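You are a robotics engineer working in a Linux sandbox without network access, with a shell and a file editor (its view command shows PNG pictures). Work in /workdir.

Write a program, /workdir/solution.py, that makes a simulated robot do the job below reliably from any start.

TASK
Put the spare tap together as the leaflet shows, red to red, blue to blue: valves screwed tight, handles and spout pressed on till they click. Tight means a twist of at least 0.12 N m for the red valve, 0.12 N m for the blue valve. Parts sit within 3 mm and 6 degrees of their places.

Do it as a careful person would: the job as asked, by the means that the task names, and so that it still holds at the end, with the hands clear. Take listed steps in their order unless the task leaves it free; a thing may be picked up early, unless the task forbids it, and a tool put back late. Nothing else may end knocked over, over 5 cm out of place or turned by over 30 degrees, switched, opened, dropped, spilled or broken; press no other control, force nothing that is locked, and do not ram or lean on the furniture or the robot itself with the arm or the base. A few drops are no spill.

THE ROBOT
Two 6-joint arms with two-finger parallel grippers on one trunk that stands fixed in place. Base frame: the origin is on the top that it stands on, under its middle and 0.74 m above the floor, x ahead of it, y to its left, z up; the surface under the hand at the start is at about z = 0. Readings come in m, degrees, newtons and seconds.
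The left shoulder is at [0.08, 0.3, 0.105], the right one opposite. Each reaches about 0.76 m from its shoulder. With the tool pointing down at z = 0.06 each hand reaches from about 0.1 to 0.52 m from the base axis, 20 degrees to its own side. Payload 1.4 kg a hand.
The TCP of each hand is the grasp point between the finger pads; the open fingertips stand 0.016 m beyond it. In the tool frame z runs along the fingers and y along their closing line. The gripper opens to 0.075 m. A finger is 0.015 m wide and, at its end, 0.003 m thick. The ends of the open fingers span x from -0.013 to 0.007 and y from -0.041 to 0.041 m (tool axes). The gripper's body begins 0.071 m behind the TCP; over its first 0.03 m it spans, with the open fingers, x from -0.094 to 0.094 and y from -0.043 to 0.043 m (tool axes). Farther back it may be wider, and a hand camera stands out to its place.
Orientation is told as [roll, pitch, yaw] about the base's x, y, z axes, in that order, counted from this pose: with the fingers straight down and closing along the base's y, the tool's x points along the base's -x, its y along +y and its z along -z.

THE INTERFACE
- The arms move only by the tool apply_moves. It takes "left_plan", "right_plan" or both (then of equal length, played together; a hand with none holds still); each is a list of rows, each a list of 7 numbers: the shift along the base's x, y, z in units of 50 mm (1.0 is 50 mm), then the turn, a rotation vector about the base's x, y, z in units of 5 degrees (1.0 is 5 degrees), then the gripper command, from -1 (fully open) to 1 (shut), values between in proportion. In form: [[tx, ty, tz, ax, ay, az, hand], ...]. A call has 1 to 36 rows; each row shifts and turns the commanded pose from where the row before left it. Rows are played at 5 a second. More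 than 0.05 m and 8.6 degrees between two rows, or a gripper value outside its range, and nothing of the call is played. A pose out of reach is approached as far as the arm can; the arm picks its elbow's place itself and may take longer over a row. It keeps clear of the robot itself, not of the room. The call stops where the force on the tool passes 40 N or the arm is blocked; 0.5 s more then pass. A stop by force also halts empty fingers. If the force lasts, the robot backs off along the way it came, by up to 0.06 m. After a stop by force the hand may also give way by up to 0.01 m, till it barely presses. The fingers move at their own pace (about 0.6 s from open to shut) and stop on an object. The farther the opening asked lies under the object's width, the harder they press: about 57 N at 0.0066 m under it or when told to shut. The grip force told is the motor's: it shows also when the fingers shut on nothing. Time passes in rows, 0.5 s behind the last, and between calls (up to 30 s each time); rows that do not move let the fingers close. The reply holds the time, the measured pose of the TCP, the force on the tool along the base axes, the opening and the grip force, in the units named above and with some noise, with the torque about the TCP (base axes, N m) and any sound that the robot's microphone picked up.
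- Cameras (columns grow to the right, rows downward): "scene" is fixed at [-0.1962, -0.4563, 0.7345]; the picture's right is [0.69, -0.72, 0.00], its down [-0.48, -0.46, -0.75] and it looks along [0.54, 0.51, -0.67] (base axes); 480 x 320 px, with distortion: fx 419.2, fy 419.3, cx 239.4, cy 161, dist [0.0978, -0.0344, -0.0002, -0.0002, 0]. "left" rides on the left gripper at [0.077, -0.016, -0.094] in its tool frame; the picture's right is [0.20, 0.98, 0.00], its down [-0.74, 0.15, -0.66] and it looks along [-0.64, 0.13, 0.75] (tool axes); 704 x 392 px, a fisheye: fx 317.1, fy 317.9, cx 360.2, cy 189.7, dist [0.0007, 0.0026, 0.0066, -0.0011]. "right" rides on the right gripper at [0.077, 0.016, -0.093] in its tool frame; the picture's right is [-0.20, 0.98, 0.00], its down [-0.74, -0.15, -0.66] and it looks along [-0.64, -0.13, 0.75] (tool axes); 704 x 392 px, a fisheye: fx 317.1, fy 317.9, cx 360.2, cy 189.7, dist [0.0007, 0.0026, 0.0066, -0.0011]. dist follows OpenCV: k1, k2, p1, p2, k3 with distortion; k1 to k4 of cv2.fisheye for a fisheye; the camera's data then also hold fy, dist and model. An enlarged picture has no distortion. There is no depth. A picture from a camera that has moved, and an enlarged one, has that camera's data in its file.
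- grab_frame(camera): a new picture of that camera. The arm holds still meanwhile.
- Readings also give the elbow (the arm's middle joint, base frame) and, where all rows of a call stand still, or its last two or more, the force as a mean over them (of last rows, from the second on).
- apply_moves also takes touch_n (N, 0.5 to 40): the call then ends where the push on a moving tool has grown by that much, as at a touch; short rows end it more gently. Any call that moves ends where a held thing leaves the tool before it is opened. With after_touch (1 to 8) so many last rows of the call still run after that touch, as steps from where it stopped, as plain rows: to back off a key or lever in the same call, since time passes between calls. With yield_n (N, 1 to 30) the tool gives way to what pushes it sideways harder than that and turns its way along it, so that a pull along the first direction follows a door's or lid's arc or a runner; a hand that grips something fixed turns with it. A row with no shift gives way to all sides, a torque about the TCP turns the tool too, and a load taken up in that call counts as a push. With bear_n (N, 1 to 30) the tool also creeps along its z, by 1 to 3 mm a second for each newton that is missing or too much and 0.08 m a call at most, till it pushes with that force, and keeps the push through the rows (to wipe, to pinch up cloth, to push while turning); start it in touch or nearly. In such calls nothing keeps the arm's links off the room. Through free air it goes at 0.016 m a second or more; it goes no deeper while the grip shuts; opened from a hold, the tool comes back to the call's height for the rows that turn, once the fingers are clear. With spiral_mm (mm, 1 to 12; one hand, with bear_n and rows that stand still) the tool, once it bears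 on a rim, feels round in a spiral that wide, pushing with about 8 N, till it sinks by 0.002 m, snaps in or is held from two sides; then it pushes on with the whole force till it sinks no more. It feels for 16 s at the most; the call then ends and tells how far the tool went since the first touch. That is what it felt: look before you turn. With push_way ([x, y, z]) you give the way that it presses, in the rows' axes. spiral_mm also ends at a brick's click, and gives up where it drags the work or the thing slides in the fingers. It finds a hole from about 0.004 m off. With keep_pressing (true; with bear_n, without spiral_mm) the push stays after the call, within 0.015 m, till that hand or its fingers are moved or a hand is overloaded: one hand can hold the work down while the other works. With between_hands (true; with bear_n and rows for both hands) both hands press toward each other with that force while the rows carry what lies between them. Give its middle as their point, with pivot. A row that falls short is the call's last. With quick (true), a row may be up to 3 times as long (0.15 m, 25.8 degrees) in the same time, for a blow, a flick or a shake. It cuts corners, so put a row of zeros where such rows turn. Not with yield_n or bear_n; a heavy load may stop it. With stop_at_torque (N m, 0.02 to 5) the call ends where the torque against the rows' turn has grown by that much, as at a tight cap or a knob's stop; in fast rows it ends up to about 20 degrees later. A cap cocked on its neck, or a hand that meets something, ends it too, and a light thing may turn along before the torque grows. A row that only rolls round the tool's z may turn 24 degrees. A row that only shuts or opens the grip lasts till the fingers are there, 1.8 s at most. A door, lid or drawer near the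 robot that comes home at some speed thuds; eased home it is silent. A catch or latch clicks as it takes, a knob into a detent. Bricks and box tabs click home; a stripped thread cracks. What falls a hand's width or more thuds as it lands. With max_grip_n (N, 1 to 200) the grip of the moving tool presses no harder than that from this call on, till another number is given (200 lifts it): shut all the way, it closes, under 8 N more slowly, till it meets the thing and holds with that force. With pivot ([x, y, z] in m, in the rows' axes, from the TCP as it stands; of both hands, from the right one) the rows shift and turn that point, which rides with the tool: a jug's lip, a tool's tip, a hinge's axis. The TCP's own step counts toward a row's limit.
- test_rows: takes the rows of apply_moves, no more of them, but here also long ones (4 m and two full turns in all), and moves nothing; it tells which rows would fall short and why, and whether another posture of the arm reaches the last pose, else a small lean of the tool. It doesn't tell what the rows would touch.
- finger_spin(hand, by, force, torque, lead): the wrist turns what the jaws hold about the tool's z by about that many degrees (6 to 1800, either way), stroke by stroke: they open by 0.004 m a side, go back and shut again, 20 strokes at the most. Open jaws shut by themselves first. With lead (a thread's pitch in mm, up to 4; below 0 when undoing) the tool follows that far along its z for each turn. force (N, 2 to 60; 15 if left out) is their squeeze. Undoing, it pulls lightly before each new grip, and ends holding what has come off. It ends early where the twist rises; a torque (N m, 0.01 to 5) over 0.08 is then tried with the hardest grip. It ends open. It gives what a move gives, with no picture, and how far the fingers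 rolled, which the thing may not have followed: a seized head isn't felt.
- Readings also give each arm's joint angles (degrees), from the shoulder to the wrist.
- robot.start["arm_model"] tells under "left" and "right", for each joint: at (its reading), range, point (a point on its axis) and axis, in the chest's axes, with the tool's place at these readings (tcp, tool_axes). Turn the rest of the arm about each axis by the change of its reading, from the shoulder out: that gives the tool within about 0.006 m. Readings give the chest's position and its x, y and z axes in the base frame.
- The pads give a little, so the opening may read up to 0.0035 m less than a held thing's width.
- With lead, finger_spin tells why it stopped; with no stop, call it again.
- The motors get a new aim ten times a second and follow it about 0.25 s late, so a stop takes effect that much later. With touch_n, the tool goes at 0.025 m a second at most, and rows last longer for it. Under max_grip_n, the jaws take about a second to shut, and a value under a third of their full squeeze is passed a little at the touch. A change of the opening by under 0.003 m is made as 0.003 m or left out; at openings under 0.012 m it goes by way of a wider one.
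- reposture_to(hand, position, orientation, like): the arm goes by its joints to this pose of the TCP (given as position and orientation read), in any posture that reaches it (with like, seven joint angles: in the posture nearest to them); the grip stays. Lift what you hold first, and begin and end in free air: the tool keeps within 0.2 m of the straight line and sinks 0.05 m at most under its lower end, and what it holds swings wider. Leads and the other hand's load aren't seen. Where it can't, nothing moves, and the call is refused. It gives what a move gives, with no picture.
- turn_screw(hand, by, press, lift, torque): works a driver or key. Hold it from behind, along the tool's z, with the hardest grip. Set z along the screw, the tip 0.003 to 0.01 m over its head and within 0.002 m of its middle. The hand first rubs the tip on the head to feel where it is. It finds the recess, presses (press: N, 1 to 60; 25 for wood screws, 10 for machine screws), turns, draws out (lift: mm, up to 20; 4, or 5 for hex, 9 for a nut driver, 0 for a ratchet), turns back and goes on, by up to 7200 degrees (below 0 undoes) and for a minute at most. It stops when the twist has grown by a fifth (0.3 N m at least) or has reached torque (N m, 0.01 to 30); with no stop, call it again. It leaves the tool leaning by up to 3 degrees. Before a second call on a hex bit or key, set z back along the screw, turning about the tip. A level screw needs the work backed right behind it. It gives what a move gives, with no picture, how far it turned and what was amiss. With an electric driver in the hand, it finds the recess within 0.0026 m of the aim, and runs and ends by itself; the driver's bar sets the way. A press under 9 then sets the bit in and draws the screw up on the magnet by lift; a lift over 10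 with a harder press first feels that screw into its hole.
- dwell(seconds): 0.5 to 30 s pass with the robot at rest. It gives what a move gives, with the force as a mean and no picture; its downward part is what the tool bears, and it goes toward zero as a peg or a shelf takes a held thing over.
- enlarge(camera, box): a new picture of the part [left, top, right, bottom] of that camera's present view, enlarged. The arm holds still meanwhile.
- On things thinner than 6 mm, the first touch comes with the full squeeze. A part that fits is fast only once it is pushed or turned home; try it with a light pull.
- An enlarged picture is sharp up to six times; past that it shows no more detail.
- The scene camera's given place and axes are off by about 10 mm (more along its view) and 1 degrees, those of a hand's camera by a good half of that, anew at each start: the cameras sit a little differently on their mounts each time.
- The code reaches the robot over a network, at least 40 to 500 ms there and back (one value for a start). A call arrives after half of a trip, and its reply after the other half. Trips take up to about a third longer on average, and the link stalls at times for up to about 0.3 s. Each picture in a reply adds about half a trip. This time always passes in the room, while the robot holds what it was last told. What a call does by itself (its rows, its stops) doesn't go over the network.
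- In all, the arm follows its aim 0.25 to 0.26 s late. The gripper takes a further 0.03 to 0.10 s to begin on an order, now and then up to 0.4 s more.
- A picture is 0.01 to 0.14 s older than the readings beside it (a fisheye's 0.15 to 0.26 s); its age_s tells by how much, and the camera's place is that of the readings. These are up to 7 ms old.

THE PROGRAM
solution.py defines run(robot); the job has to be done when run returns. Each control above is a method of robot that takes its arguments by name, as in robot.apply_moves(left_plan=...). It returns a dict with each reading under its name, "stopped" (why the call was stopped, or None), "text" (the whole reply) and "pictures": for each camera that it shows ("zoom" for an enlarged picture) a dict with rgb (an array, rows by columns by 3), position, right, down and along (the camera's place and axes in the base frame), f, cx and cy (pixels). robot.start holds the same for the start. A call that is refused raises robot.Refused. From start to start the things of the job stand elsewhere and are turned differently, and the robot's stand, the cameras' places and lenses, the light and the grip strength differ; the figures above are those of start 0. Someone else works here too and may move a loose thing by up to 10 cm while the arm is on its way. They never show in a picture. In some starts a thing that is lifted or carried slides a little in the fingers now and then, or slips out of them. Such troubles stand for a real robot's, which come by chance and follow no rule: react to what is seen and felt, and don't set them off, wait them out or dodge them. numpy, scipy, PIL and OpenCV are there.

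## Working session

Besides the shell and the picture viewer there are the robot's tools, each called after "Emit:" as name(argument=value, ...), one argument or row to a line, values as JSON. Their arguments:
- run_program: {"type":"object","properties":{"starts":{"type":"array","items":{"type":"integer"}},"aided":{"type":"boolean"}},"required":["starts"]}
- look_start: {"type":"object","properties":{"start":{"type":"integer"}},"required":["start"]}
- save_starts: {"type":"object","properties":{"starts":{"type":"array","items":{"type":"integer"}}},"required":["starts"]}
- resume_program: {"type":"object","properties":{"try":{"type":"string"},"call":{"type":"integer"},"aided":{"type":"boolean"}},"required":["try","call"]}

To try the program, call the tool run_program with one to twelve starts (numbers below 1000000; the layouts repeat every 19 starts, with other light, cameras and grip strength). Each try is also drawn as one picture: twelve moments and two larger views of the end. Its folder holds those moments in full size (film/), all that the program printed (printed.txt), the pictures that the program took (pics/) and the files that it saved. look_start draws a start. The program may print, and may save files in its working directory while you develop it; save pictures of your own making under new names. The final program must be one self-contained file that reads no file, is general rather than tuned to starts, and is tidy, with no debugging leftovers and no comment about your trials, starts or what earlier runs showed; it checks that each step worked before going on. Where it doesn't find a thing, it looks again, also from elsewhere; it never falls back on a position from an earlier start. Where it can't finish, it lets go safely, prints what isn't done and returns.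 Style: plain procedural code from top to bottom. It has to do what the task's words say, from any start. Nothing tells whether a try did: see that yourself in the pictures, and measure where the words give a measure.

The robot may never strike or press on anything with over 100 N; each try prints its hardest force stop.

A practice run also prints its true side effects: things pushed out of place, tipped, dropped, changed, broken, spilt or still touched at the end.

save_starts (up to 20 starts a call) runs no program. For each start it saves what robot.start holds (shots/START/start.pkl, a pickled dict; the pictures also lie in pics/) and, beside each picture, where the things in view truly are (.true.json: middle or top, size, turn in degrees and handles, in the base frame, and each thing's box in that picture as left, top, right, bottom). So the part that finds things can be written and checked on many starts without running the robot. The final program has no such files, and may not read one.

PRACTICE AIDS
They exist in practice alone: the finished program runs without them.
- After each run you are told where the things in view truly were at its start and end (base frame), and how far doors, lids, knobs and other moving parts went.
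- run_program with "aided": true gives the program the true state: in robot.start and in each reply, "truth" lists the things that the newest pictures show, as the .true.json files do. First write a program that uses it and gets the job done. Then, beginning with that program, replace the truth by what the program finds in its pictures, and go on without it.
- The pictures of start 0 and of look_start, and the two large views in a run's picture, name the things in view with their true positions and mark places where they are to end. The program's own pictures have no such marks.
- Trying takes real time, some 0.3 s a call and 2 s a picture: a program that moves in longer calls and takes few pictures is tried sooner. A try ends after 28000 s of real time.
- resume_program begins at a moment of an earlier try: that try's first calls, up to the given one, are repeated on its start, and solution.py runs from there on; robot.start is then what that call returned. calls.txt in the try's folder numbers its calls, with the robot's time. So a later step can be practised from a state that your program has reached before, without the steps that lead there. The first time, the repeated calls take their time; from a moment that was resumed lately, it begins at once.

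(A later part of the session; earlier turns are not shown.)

```bash
cd /workdir && wc -l src/*.py dev/*.py && cat dev/build.sh && cat dev/exp6.py && cat dev/hooks.py
```

```text
   139 src/a_geom.py
   113 src/b_models.py
    29 src/b_parts.py
   203 src/c_vision.py
   188 src/d_arm.py
   134 src/e_calib.py
   188 src/f_find.py
   289 src/g_plan.py
   201 src/h_act.py
   418 src/i_steps.py
    44 dev/base.py
    28 dev/cam.py
     2 dev/env.py
    25 dev/exp1.py
    12 dev/exp2.py
    21 dev/exp3.py
    27 dev/exp4.py
    20 dev/exp5.py
    15 dev/exp6.py
   141 dev/fit.py
    46 dev/hooks.py
    17 dev/mini.py
    18 dev/mont.py
    56 dev/old_parts.py
     8 dev/run_survey.py
    14 dev/sheet.py
    10 dev/t1.py
    31 dev/t10.py
    20 dev/t11.py
     7 dev/t12.py
     9 dev/t13.py
    11 dev/t14.py
    20 dev/t15.py
    16 dev/t16.py
    18 dev/t17.py
    34 dev/t18.py
    16 dev/t19.py
    29 dev/t2.py
    24 dev/t20.py
    42 dev/t21.py
    17 dev/t3.py
    15 dev/t4.py
    36 dev/t5.py
    23 dev/t6.py
    12 dev/t7.py
    11 dev/t8.py
    26 dev/t9.py
    76 dev/util.py
  2899 total
#!/bin/bash
# build.sh exp.py [state.pkl]
cd /workdir; cat src/*.py $1 dev/hooks.py > solution.py
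if [ -n "$2" ]; then python3 -c "
import base64,zlib,sys
print('BLOB=',repr(base64.b64encode(zlib.compress(open('$2','rb').read())).decode()))" >> solution.py; fi
python3 -c "import solution"


def run(robot):
    if 'BLOB' in globals():
        job,x=restore(robot,BLOB)
    else:
        job=new_job(robot); survey(job); job['done']=[]
        dbg({k:(T[:3,3]*1e3).round() for k,T in job['parts'].items()})
    for name in ORDER:
        if name not in job['done']:
            mark(job,name.replace(' ','_'))
            if not fit_part(job,name): print('NOT DONE',name); break
            job['done'].append(name)
    for h in HANDS: make_way(job,h)
    print('DONE',job['done'])
# ---- development hooks
import pickle,time,os
np.set_printoptions(precision=2,suppress=True,linewidth=200)
SC=np.array([1e3]*3+[1/DEG]*3); DEV={'n':0,'k':0,'cams':[],'t':0,'states':{}}
_call=call
def call(job,control,**a):
    DEV['job']=job
    r=_call(job,control,**a); DEV['n']+=1; DEV['t']=r.get('time',DEV['t']); DEV['last']=r
    if r.get('truth'): DEV['truth']=r['truth']
    if control not in('grab_frame','enlarge'):
        txt=' '.join(l for l in r['text'].split('\n') if not l.startswith(('left_','right_','chest','time','left joints allow','right joints allow'))).replace('; the commanded pose is now the measured one','')
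        if txt.strip() or 'bear_n' in a:
            h=a.get('hand') or ('left' if 'left_plan' in a else 'right')
            dbg('   #%d %s %s F %s gap %s | %s'%(DEV['n'],h,{k:v for k,v in a.items() if not k.endswith('_plan') and k!='push_way'},r.get(h+'_wrist_force'),r.get(h+'_finger_gap'),txt[:400]))
    return r
LOG=open('log.txt','w') if __name__!='solution' else None
_print=print
def dbg(*a):
    _print(*a,file=LOG,flush=True) if LOG else _print(*a)
def print(*a):
    _print('#%d'%DEV['n'],*a); LOG and dbg('!!',*a)
np.set_printoptions(legacy='1.25')
def model_name(m):
    return next((n for n in('TAP','VALVE','SHROUD','HANDLE','SPOUT','HOLDER') if globals()[n] is m),'other').lower()
def show(cam,model,T,quality,T0,axes):
    im=cam['rgb'][:,:,::-1].copy(); n=model_name(model)
    im=np.clip(im*(110/max(np.median(im),40))**.6,0,255).astype(np.uint8)
    X,D=edges_in(cam,model,T,4)
    for u in project(cam,apply(T,X)): cv2.circle(im,(int(round(u[0])),int(round(u[1]))),0,(0,255,0),-1)
    DEV['k']+=1; cv2.imwrite('d%03d_%03d_%s.jpg'%(DEV['k'],DEV['n'],n),im,[cv2.IMWRITE_JPEG_QUALITY,93])
    dbg('   d%03d fit %s q=%.2f n=%d moved'%(DEV['k'],n,quality if np.ndim(quality)==0 else -1,len(X)),(untwist(inv(axes)@T@inv(T0)@axes)*SC).round(1))
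    DEV['cams'].append(dict(name=n,k=DEV['k'],T=T,T0=T0,axes=axes,q=quality,cam={k:cam[k] for k in('rgb','f','c','fisheye','dist','hand','q','slack','gap','T','tool','cast','screen') if k in cam}))
def mark(job,tag,**extra):
    """saves the state so that resume_program can go on from here"""
    dbg('== mark',tag,'call',DEV['n'],'t',DEV['t'])
    pickle.dump(({k:v for k,v in job.items() if k!='robot'},extra,DEV['n']),open('state_%s.pkl'%tag,'wb'))
def restore(robot,blob):
    import base64,zlib
    job,extra,n=pickle.loads(zlib.decompress(base64.b64decode(blob))); job['robot']=robot; DEV['n']=n; note_readings(job,robot.start); DEV['job']=job
    return job,extra
def dev_save():
    job=DEV['job']; pickle.dump(({k:v for k,v in job.items() if k!='robot'},DEV['cams'][-150:]),open('dev.pkl','wb'))
_run=run
def run(robot):
    try: _run(robot)
    finally: dev_save()
```

```bash
cd /workdir && cat src/i_steps.py
```

```text
# ---------------------------------------------------------------- measuring a part

COLOURED = {"valve": np.vstack([r * about(2, np.arange(0, 360, 20) * DEG)[..., 0] + [0, 0, z]
                                for r, z in ((0.0093, 0.0033), (0.005, 0), (0.0065, 0.0373))]),
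            "handle": 0.004 * about(2, np.arange(0, 360, 30) * DEG)[..., 0] + [0, 0, 0.026]}


def has_its_colour(cam, name, T):
    """False where the coloured places of a part are in sight and have another colour."""
    kind = kind_of(name)
    if kind not in COLOURED:
        return True
    X = COLOURED[kind][in_sight(KINDS[kind]["model"], COLOURED[kind], apply(inv(T), cam["T"][:3, 3]))]
    uv = project(cam, apply(T, X))
    uv = uv[shows(cam, uv)]
    return len(uv) < 5 or sample(tint(cam, name.split()[0]), uv).mean() > 0.25


def match(job, cam, name, T, axes, spread, reach):
    """The pose of a part that is near T in a picture, and the share of its edges that were found."""
    kind = kind_of(name)
    model, view = KINDS[kind]["model"], screened(job, cam, name)
    sight = unit(axes[:3, 3] - cam["T"][:3, 3])
    tries = [refit(view, model, T @ flat(0, 0, turn * DEG), axes, spread, reach, sight * depth * MM)
             for turn in KINDS[kind]["rolls"] for depth in (0, -4, 4)]
    fitted, quality, _ = max(tries, key=lambda found: found[1])
    show(view, model, fitted, quality, T, axes)
    return fitted, quality * has_its_colour(cam, name, fitted)


def measure(job, cam, name, T, axes, spread, reach):
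    """The pose of a part that is near T, from a picture and an enlargement of it, or None if it isn't there."""
    kind = kind_of(name)
    fitted, quality = match(job, cam, name, T, axes, spread, reach)
    if quality < SURE:
        return None
    model = KINDS[kind]["model"]
    zoom = screened(job, look_closer(job, cam, model, fitted), name)
    closer, sharp, _ = refit(zoom, model, fitted, fitted @ inv(T) @ axes, np.array(spread) * 0.6, 4)
    show(zoom, model, closer, sharp, fitted, axes)
    if kind in ("valve", "shroud"):
        return frame(closer[:3, 3], swing(T[:3, 2], closer[:3, 2]) @ T[:3, :3])
    return closer


SURE = 0.33
LEEWAY = {"valve": (3, 4, 4, 8, 4, 12), "shroud": (4, 4, 3, 1, 1, 8), "handle": (4, 4, 3, 1, 1, 8), "spout": (4, 4, 3, 1.5, 1.5, 8)}


def measure_loose(job, cam, name, T, unsure=1.0):
    """Notes where a part is if it is near T, and tells whether it is."""
    kind = kind_of(name)
    T = measure(job, cam, name, T, T @ MIDDLES[kind], np.array(LEEWAY[kind]) * unsure, 24)
    if T is not None:
        job["parts"][name] = T
    return T is not None


def measure_held(job, arm, cam):
    name, T = arm["load"], cam["tool"] @ arm["held"]
    y, z = cam["tool"][:3, 1], T[:3, 2]
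    x = unit(np.cross(y, z)) if abs(y @ z) < 0.7 else T[:3, 0]
    axes = frame(cam["tool"][:3, 3], np.c_[x, np.cross(z, x), z])
    T = measure(job, cam, name, T, axes, (4, 1.5, 4, 2, 8, 12), 24) if arm["gap"] > 0.003 else None
    if T is None:
        raise Trouble(f"the {name} isn't in the hand as it should be")
    arm["held"] = inv(cam["tool"]) @ T


# ---------------------------------------------------------------- keeping track of the parts

SURVEY = ((6, -12, 100, 79, -42, -77), (-5, -14, 90, 72, 45, 105), (22, -30, 100, 80, 35, 110), (-20, -35, 98, 82, 35, 108), PARKED)


def survey(job):
    """Lifts both hands, looks the table over, and finds the tap and everything round it."""
    arms, cams = job["arms"].values(), []
    starts = {arm["hand"]: forward(arm["hand"], arm["q"]) for arm in arms}
    lifted = {hand: np.array([raised(T, 0.02), frame(T[:3, 3] * [1, 1, 0] + [-0.01, 0, 0.27], about(1, -33 * DEG) @ DOWN)])
              for hand, T in starts.items()}
    play(job, {hand: inverse(hand, T) for hand, T in lifted.items()})
    cams = look_round(job, SURVEY)
    for arm in arms:
        arm["mount"] = camera_mount(arm["hand"], [{**cam, "T": arm["mount"], "hidden": cam["blind"]} for cam in cams if cam["hand"] == arm["hand"]])
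    find_tap(job, [aim_camera(job, cam) for cam in cams])
    job["things"]["leaflet"] = find_leaflet(cams)
    for cam in cams:
        mark_taken(job, cam)
    note_holder(job, cams)
    kit = find_board(job, cams, FILTER_BLOCK)
    if kit is not None:
        job["things"]["kit"] = flat(*kit[:2, 3], wrap(yaw_of(kit), np.pi))
    for kind in FINDERS:
        for found in agreed(job, cams, kind):
            names = [f"{colour} {kind}" for colour in COLOURS if found["colour"] in (colour, None)]
            names = [name for name in names if name not in job["parts"]]
            if names:
                job["parts"][names[0]] = found["T"]


def look_round(job, postures):
    """Pictures of both hands' cameras from postures high over the table."""
    arms, cams = job["arms"].values(), []
    for posture in postures:
        play(job, {arm["hand"]: between(arm["q"], mirrored(arm["hand"], posture), 2 * DEG)[1:] for arm in arms}, rest=1)
        cams += [look(job, arm) for arm in arms]
    return cams


def note_holder(job, cams):
    """Finds the holder anew, and the spout in it."""
    before = job["things"].pop("holder", None)
    holder = find_board(job, cams, HOLDER)
    if holder is not None and "spout" not in job["on_tap"]:
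        job["parts"]["spout"] = find_spout(cams, holder)[0]
    if holder is not None or before is not None:
        job["things"]["holder"] = before if holder is None else holder


def leads(job, cams, name):
    """Poses at which the pictures suggest that a part may be, the likeliest first."""
    kind = kind_of(name)
    if kind == "spout":
        note_holder(job, cams)
        return [job["parts"][name]] if name in job["parts"] else []
    others = [T for other, T in job["parts"].items() if other != name and kind_of(other) == kind]
    return [found["T"] for found in agreed(job, cams, kind)
            if found["colour"] in (name.split()[0], None) and all(apart(found["T"], T) > 0.025 for T in others)][:3]


def plainly_in_view(job, cam, name, model, T):
    return apart(cam["T"], T) < 0.35 and len(edges_in(screened(job, cam, name), model, T)[0]) > 0.8 * len(
        edges_in({**cam, "hidden": np.zeros_like(cam["hidden"])}, model, T)[0]) and in_view(cam, model, T) > 0.6


def check_neighbours(job, cam, but):
    """Follows the holder and the other loose parts in a picture, which may have been moved."""
    holder = job["things"].get("holder")
    if holder is not None and plainly_in_view(job, cam, "holder", HOLDER, holder):
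        T, quality, _ = refit(screened(job, cam, "holder"), HOLDER, holder, holder, (6, 6, 3, 1, 1, 3), 20)
        show(screened(job, cam, "holder"), HOLDER, T, quality, holder, holder)
        if quality < 0.45:
            note_holder(job, [cam])
        else:
            job["things"]["holder"] = on_table(T)
    for name, T in list(job["parts"].items()):
        kind = kind_of(name)
        if name != but and name not in job["on_tap"] and plainly_in_view(job, cam, name, KINDS[kind]["model"], T):
            for lead in lazily(T, lambda: leads(job, [cam], name)):
                fitted, quality = match(job, cam, name, lead, lead @ MIDDLES[kind], LEEWAY[kind], 16)
                if quality > SURE:
                    job["parts"][name] = shifted(lead, ((fitted - lead) @ MIDDLES[kind])[:3, 3] * [1, 1, 0]) if kind != "spout" else fitted
                    break


def lazily(first, rest):
    yield first
    yield from rest()


def hover(job, point, distance, unlike=()):
    """A picture of a point from close by, taken by the hand that sees it better."""
    views = {hand: viewpoint(job, job["arms"][hand], point, distance, unlike) for hand in HANDS}
    hand = max(HANDS, key=lambda hand: views[hand][1])
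    if views[hand][1] < -4:
        raise Trouble("no camera gets near enough")
    arm = make_way(job, hand)
    arm["opening"] = OPEN
    travel(job, arm, views[hand][0])
    cam = look(job, arm)
    sight_tap(job, cam)
    return cam


def locate(job, name):
    """Finds a part from close by: where it was last seen, near there, or wherever a new survey shows it."""
    kind = kind_of(name)
    distance = 0.28 if kind == "spout" else 0.2
    places, rounds = [job["parts"][name]] if name in job["parts"] else [], [SURVEY, OUTSKIRTS]
    for _ in range(8):
        while rounds and not places:
            for hand in HANDS:
                make_way(job, hand)
            places = leads(job, look_round(job, rounds.pop(0)), name)
        if not places:
            break
        T = places.pop(0)
        cam = hover(job, (T @ MIDDLES[kind])[:3, 3], distance)
        for lead in lazily(T, lambda: leads(job, [cam], name)):
            if apart(lead @ MIDDLES[kind], T @ MIDDLES[kind]) > 0.06:
                places.append(lead)
            elif measure_loose(job, cam, name, lead, 1.5):
                check_neighbours(job, cam, name)
                return
    raise Trouble(f"the {name} is nowhere to be seen")


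OUTSKIRTS = ((-57, -9, 80, 62, 17, 115), (-110, -40, 112, 82, 45, 90), PARKED)


# ---------------------------------------------------------------- taking a part and putting it down

def take(job, name, plan):
    arm = make_way(job, plan["hand"])
    grasp = inv(job["parts"][name]) @ plan["start"] @ plan["tool"]
    set_opening(job, arm, plan["opening"])
    travel(job, arm, motor_posture(arm, backed(job["parts"][name] @ grasp, STAND_OFF)))
    for distance in (0.018, 0.0):
        if not measure_loose(job, look(job, arm), name, job["parts"][name]):
            raise Trouble(f"the {name} isn't where it was")
        settle_at(job, arm, backed(job["parts"][name] @ grasp, distance))
    set_opening(job, arm, 0.0, max_grip_n=200)
    dbg("gap", arm["gap"], plan["width"], arm["force"])
    if abs(arm["gap"] - plan["width"]) > 0.0065:
        set_opening(job, arm, plan["opening"])
        glide(job, arm, backed(tool_of(arm), STAND_OFF))
        raise Trouble(f"the fingers missed the {name}")
    arm.update(load=name, held=inv(grasp))
    glide(job, arm, raised(tool_of(arm), 0.035), 0.3, 1)
    measure_held(job, arm, look(job, arm))
    return arm


def let_go(job, arm, pose):
    job["parts"][arm["load"]], arm["load"] = pose, None
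    set_opening(job, arm, arm["gap"] + 0.016)
    glide(job, arm, backed(tool_of(arm), 0.035), 0.3, 1)


def put_down(job, arm, pose):
    travel(job, arm, motor_posture(arm, raised(pose, 0.035) @ inv(arm["held"])))
    measure_held(job, arm, look(job, arm))
    settle_at(job, arm, raised(pose, 0.007) @ inv(arm["held"]), 0.002)
    press(job, arm, 2, 9)
    dbg("put down", untwist(inv(pose) @ tool_of(arm) @ arm["held"]) * SC)
    let_go(job, arm, pose)


# ---------------------------------------------------------------- putting a part on the tap

def tap_in(job, cam):
    tap = sight_tap(job, cam)
    if tap is None:
        raise Trouble("the tap can't be made out")
    return tap


def line_up(job, arm, place, height):
    """Brings the held part to a height over its place on the tap, and gives that place as the hand's camera sees it."""
    for _ in range(6):
        cam = look(job, arm)
        seen = tap_in(job, cam) @ place
        measure_held(job, arm, cam)
        miss = untwist(inv(raised(seen, height)) @ tool_of(arm) @ arm["held"])
        dbg("miss", miss * SC)
        if norm(miss[:2]) < 0.0009 and abs(miss[2]) < 0.002 and norm(miss[3:]) < 2 * DEG:
            return seen
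        if norm(miss[:2]) > 0.003 and miss[2] < 0.004:
            settle_at(job, arm, raised(seen, height + 0.006) @ inv(arm["held"]), 0.002)
        settle_at(job, arm, raised(seen, height) @ inv(arm["held"]))
    if norm(miss[:2]) > 0.002 or norm(miss[3:]) > 4 * DEG:
        raise Trouble(f"the {arm['load']} can't be lined up with its place")
    return seen


def height_over(arm, place):
    dbg("   at", untwist(inv(place) @ tool_of(arm) @ arm["held"]) * SC)
    return (inv(place) @ tool_of(arm) @ arm["held"])[2, 3]


def clicks(job, arm, name, forces):
    """Presses down harder and harder till the part is heard to click home."""
    for force in forces:
        text = press(job, arm, force, 16)["text"]
        if any(sound in line for line in text.splitlines() if "heard" in line for sound in ("snap", "click")):
            job["clicked"].add(name)
            return True
    return False


def put_on(job, arm):
    name = arm["load"]
    kind = kind_of(name)
    for attempt in range(3):
        seats = seat(job["tap"], name) @ KINDS[kind]["seat_turns"]
        pose = handiest(arm, seats, seat_ease(arm, kind, as_held(arm), seats, obstacles(job, arm["hand"], name))[:, 0])
        place = inv(job["tap"]) @ pose
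        travel(job, arm, motor_posture(arm, raised(pose, KINDS[kind]["way_in"] + 0.004) @ inv(arm["held"])))
        for mouth in KINDS[kind]["mouths"]:
            seen = line_up(job, arm, place, mouth + 0.0035)
        mark(job, "lined_" + name.replace(" ", "_"), hand=arm["hand"], seen=seen, place=place)
        press(job, arm, 4, 16)
        if height_over(arm, seen) > mouth - 0.005:
            press(job, arm, 8, 10, spiral_mm=4)
        if arm["gap"] < 0.003:
            raise Trouble(f"the {name} has slipped from the fingers")
        if height_over(arm, seen) < mouth - 0.005:
            break
        glide(job, arm, raised(tool_of(arm), KINDS[kind]["way_in"] + 0.004 - height_over(arm, seen)), 0.3, 1)
        measure_held(job, arm, look(job, arm))
    else:
        raise Trouble(f"the {name} doesn't go onto its place")
    if kind in ("handle", "spout"):
        clicks(job, arm, name, (14, 20, 25))
        height_over(arm, seen)
    job["on_tap"].add(name)
    let_go(job, arm, raised(job["tap"] @ place, THREAD * (kind == "valve")))


def off_its_seat(job, cam, name):
    """How far a part on the tap is from its seat: shift and turn in the seat's axes."""
    place = tap_in(job, cam) @ inv(job["tap"]) @ on_table(job["parts"][name], seat(job["tap"], name)[2, 3])
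    T = measure(job, cam, name, place, place, (2, 2, 4, 2, 2, 12), 12)
    if T is None:
        job["on_tap"].discard(name)
        raise Trouble(f"the {name} isn't on the tap")
    dbg("seat", name, untwist(inv(place) @ T) * SC)
    return untwist(inv(place) @ T)


TIGHT = 0.35


def screw_tight(job, name):
    """Turns a valve down stroke by stroke with a light grip, then with a hard one till the wrist bears the twist."""
    plan = plan_strokes(job, name)
    dbg({k: v for k, v in plan.items() if k != "tool"}, plan["tool"][:3, 2])
    arm = make_way(job, plan["hand"])
    tap, left, twist_borne = job["tap"], THREAD, 0.0

    def tool(turn, height):
        return seat(tap, name) @ flat(0, 0, -np.asarray(turn), height) @ plan["tool"]

    def turned():
        return wrap(-yaw_of(inv(seat(tap, name)) @ tool_of(arm) @ inv(plan["tool"])) - 1.0) + 1.0

    def roll(to, sink, pace, **options):
        return follow(job, arm, tool(np.linspace(turned(), to, 40), np.linspace(left, left - sink, 40)), pace, **options)

    set_opening(job, arm, 0.05)
    travel(job, arm, motor_posture(arm, tool(0, left) @ frame(plan["way"])))
    for _ in range(2):
        cam = look(job, arm)
        tap = tap_in(job, cam)
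        settle_at(job, arm, tool(0, left), 0.001)
    for _ in range(int(1.7 * THREAD / PITCH * 2 * np.pi / plan["span"])):
        set_opening(job, arm, 0.0, max_grip_n=18)
        if not 0.018 < arm["gap"] < 0.03:
            break
        reply = roll(plan["span"], 0.001, 1.0, stop_at_torque=0.12)
        left = max(left - PITCH * turned() / (2 * np.pi), 0)
        dbg("stroke", arm["gap"], round(turned() / DEG), round(left / MM, 1), arm["force"])
        if reply["stopped"]:
            set_opening(job, arm, 0.0, max_grip_n=200)
            while twist_borne < TIGHT and turned() < plan["span"] + SPARE_TURN - 5 * DEG:
                twist_borne = roll(turned() + 3 * DEG, 0, 0.5, rest=2)[arm["hand"] + "_torque"][2]
                dbg("twist", twist_borne, arm["gap"], round(turned() / DEG), arm["force"])
        set_opening(job, arm, 0.04)
        roll(0, 0, 1.0)
        if twist_borne >= TIGHT:
            break
        settle_at(job, arm, tool(0, left), 0.0015)
    set_opening(job, arm, 0.05)
    glide(job, arm, tool(0, THREAD) @ frame(plan["way"]), 0.3, 1)
    off = off_its_seat(job, look(job, arm), name)
    job["parts"][name] = seat(job["tap"], name)
    if twist_borne < TIGHT or off[2] > 0.0025:
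        raise Trouble(f"the {name} isn't tight yet")


def check_seated(job, name):
    kind = kind_of(name)
    cam = hover(job, (job["parts"][name] @ MIDDLES[kind])[:3, 3], 0.28 if kind == "spout" else 0.18)
    off = off_its_seat(job, cam, name)
    if kind != "shroud" and name not in job["clicked"]:
        raise Trouble(f"the {name} hasn't clicked")
    if norm(off[:3]) > 0.003 or norm(off[3:]) > 6 * DEG:
        raise Trouble(f"the {name} doesn't sit as it should")


# ---------------------------------------------------------------- the job

def free_hands(job):
    """After trouble: puts down what a hand still holds, and opens the fingers."""
    for arm in job["arms"].values():
        if arm["load"] is not None and arm["gap"] < 0.003:
            name, arm["load"] = arm["load"], None
            job["parts"][name] = shifted(job["parts"][name], (tool_of(arm) - job["parts"][name])[:3, 3] * [1, 1, 0])
        if arm["load"] is not None:
            spots = free_spots(job, arm["load"])
            put_down(job, arm, handiest(arm, spots, pick_ease(arm, as_held(arm), spots, obstacles(job, arm["hand"], arm["load"]))[:, 0]))


def fit_part(job, name):
    for _ in range(8):
        try:
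            free_hands(job)
            while name not in job["on_tap"]:
                locate(job, name)
                plan = plan_transfer(job, name)
                dbg(name, {k: v for k, v in plan.items() if np.ndim(v) == 0}, plan["tool"][2, :3], plan["end"][:3, 3])
                arm = take(job, name, plan)
                if not plan["to_seat"]:
                    put_down(job, arm, plan["end"])
                    break
                put_on(job, arm)
            else:
                mark(job, "on_" + name.replace(" ", "_"))
                (screw_tight if kind_of(name) == "valve" else check_seated)(job, name)
                return True
        except Trouble as trouble:
            print(f"{name}: {trouble}")
    return False


ORDER = [f"{colour} {kind}" for kind in ("valve", "shroud", "handle") for colour in COLOURS] + ["spout"]
```

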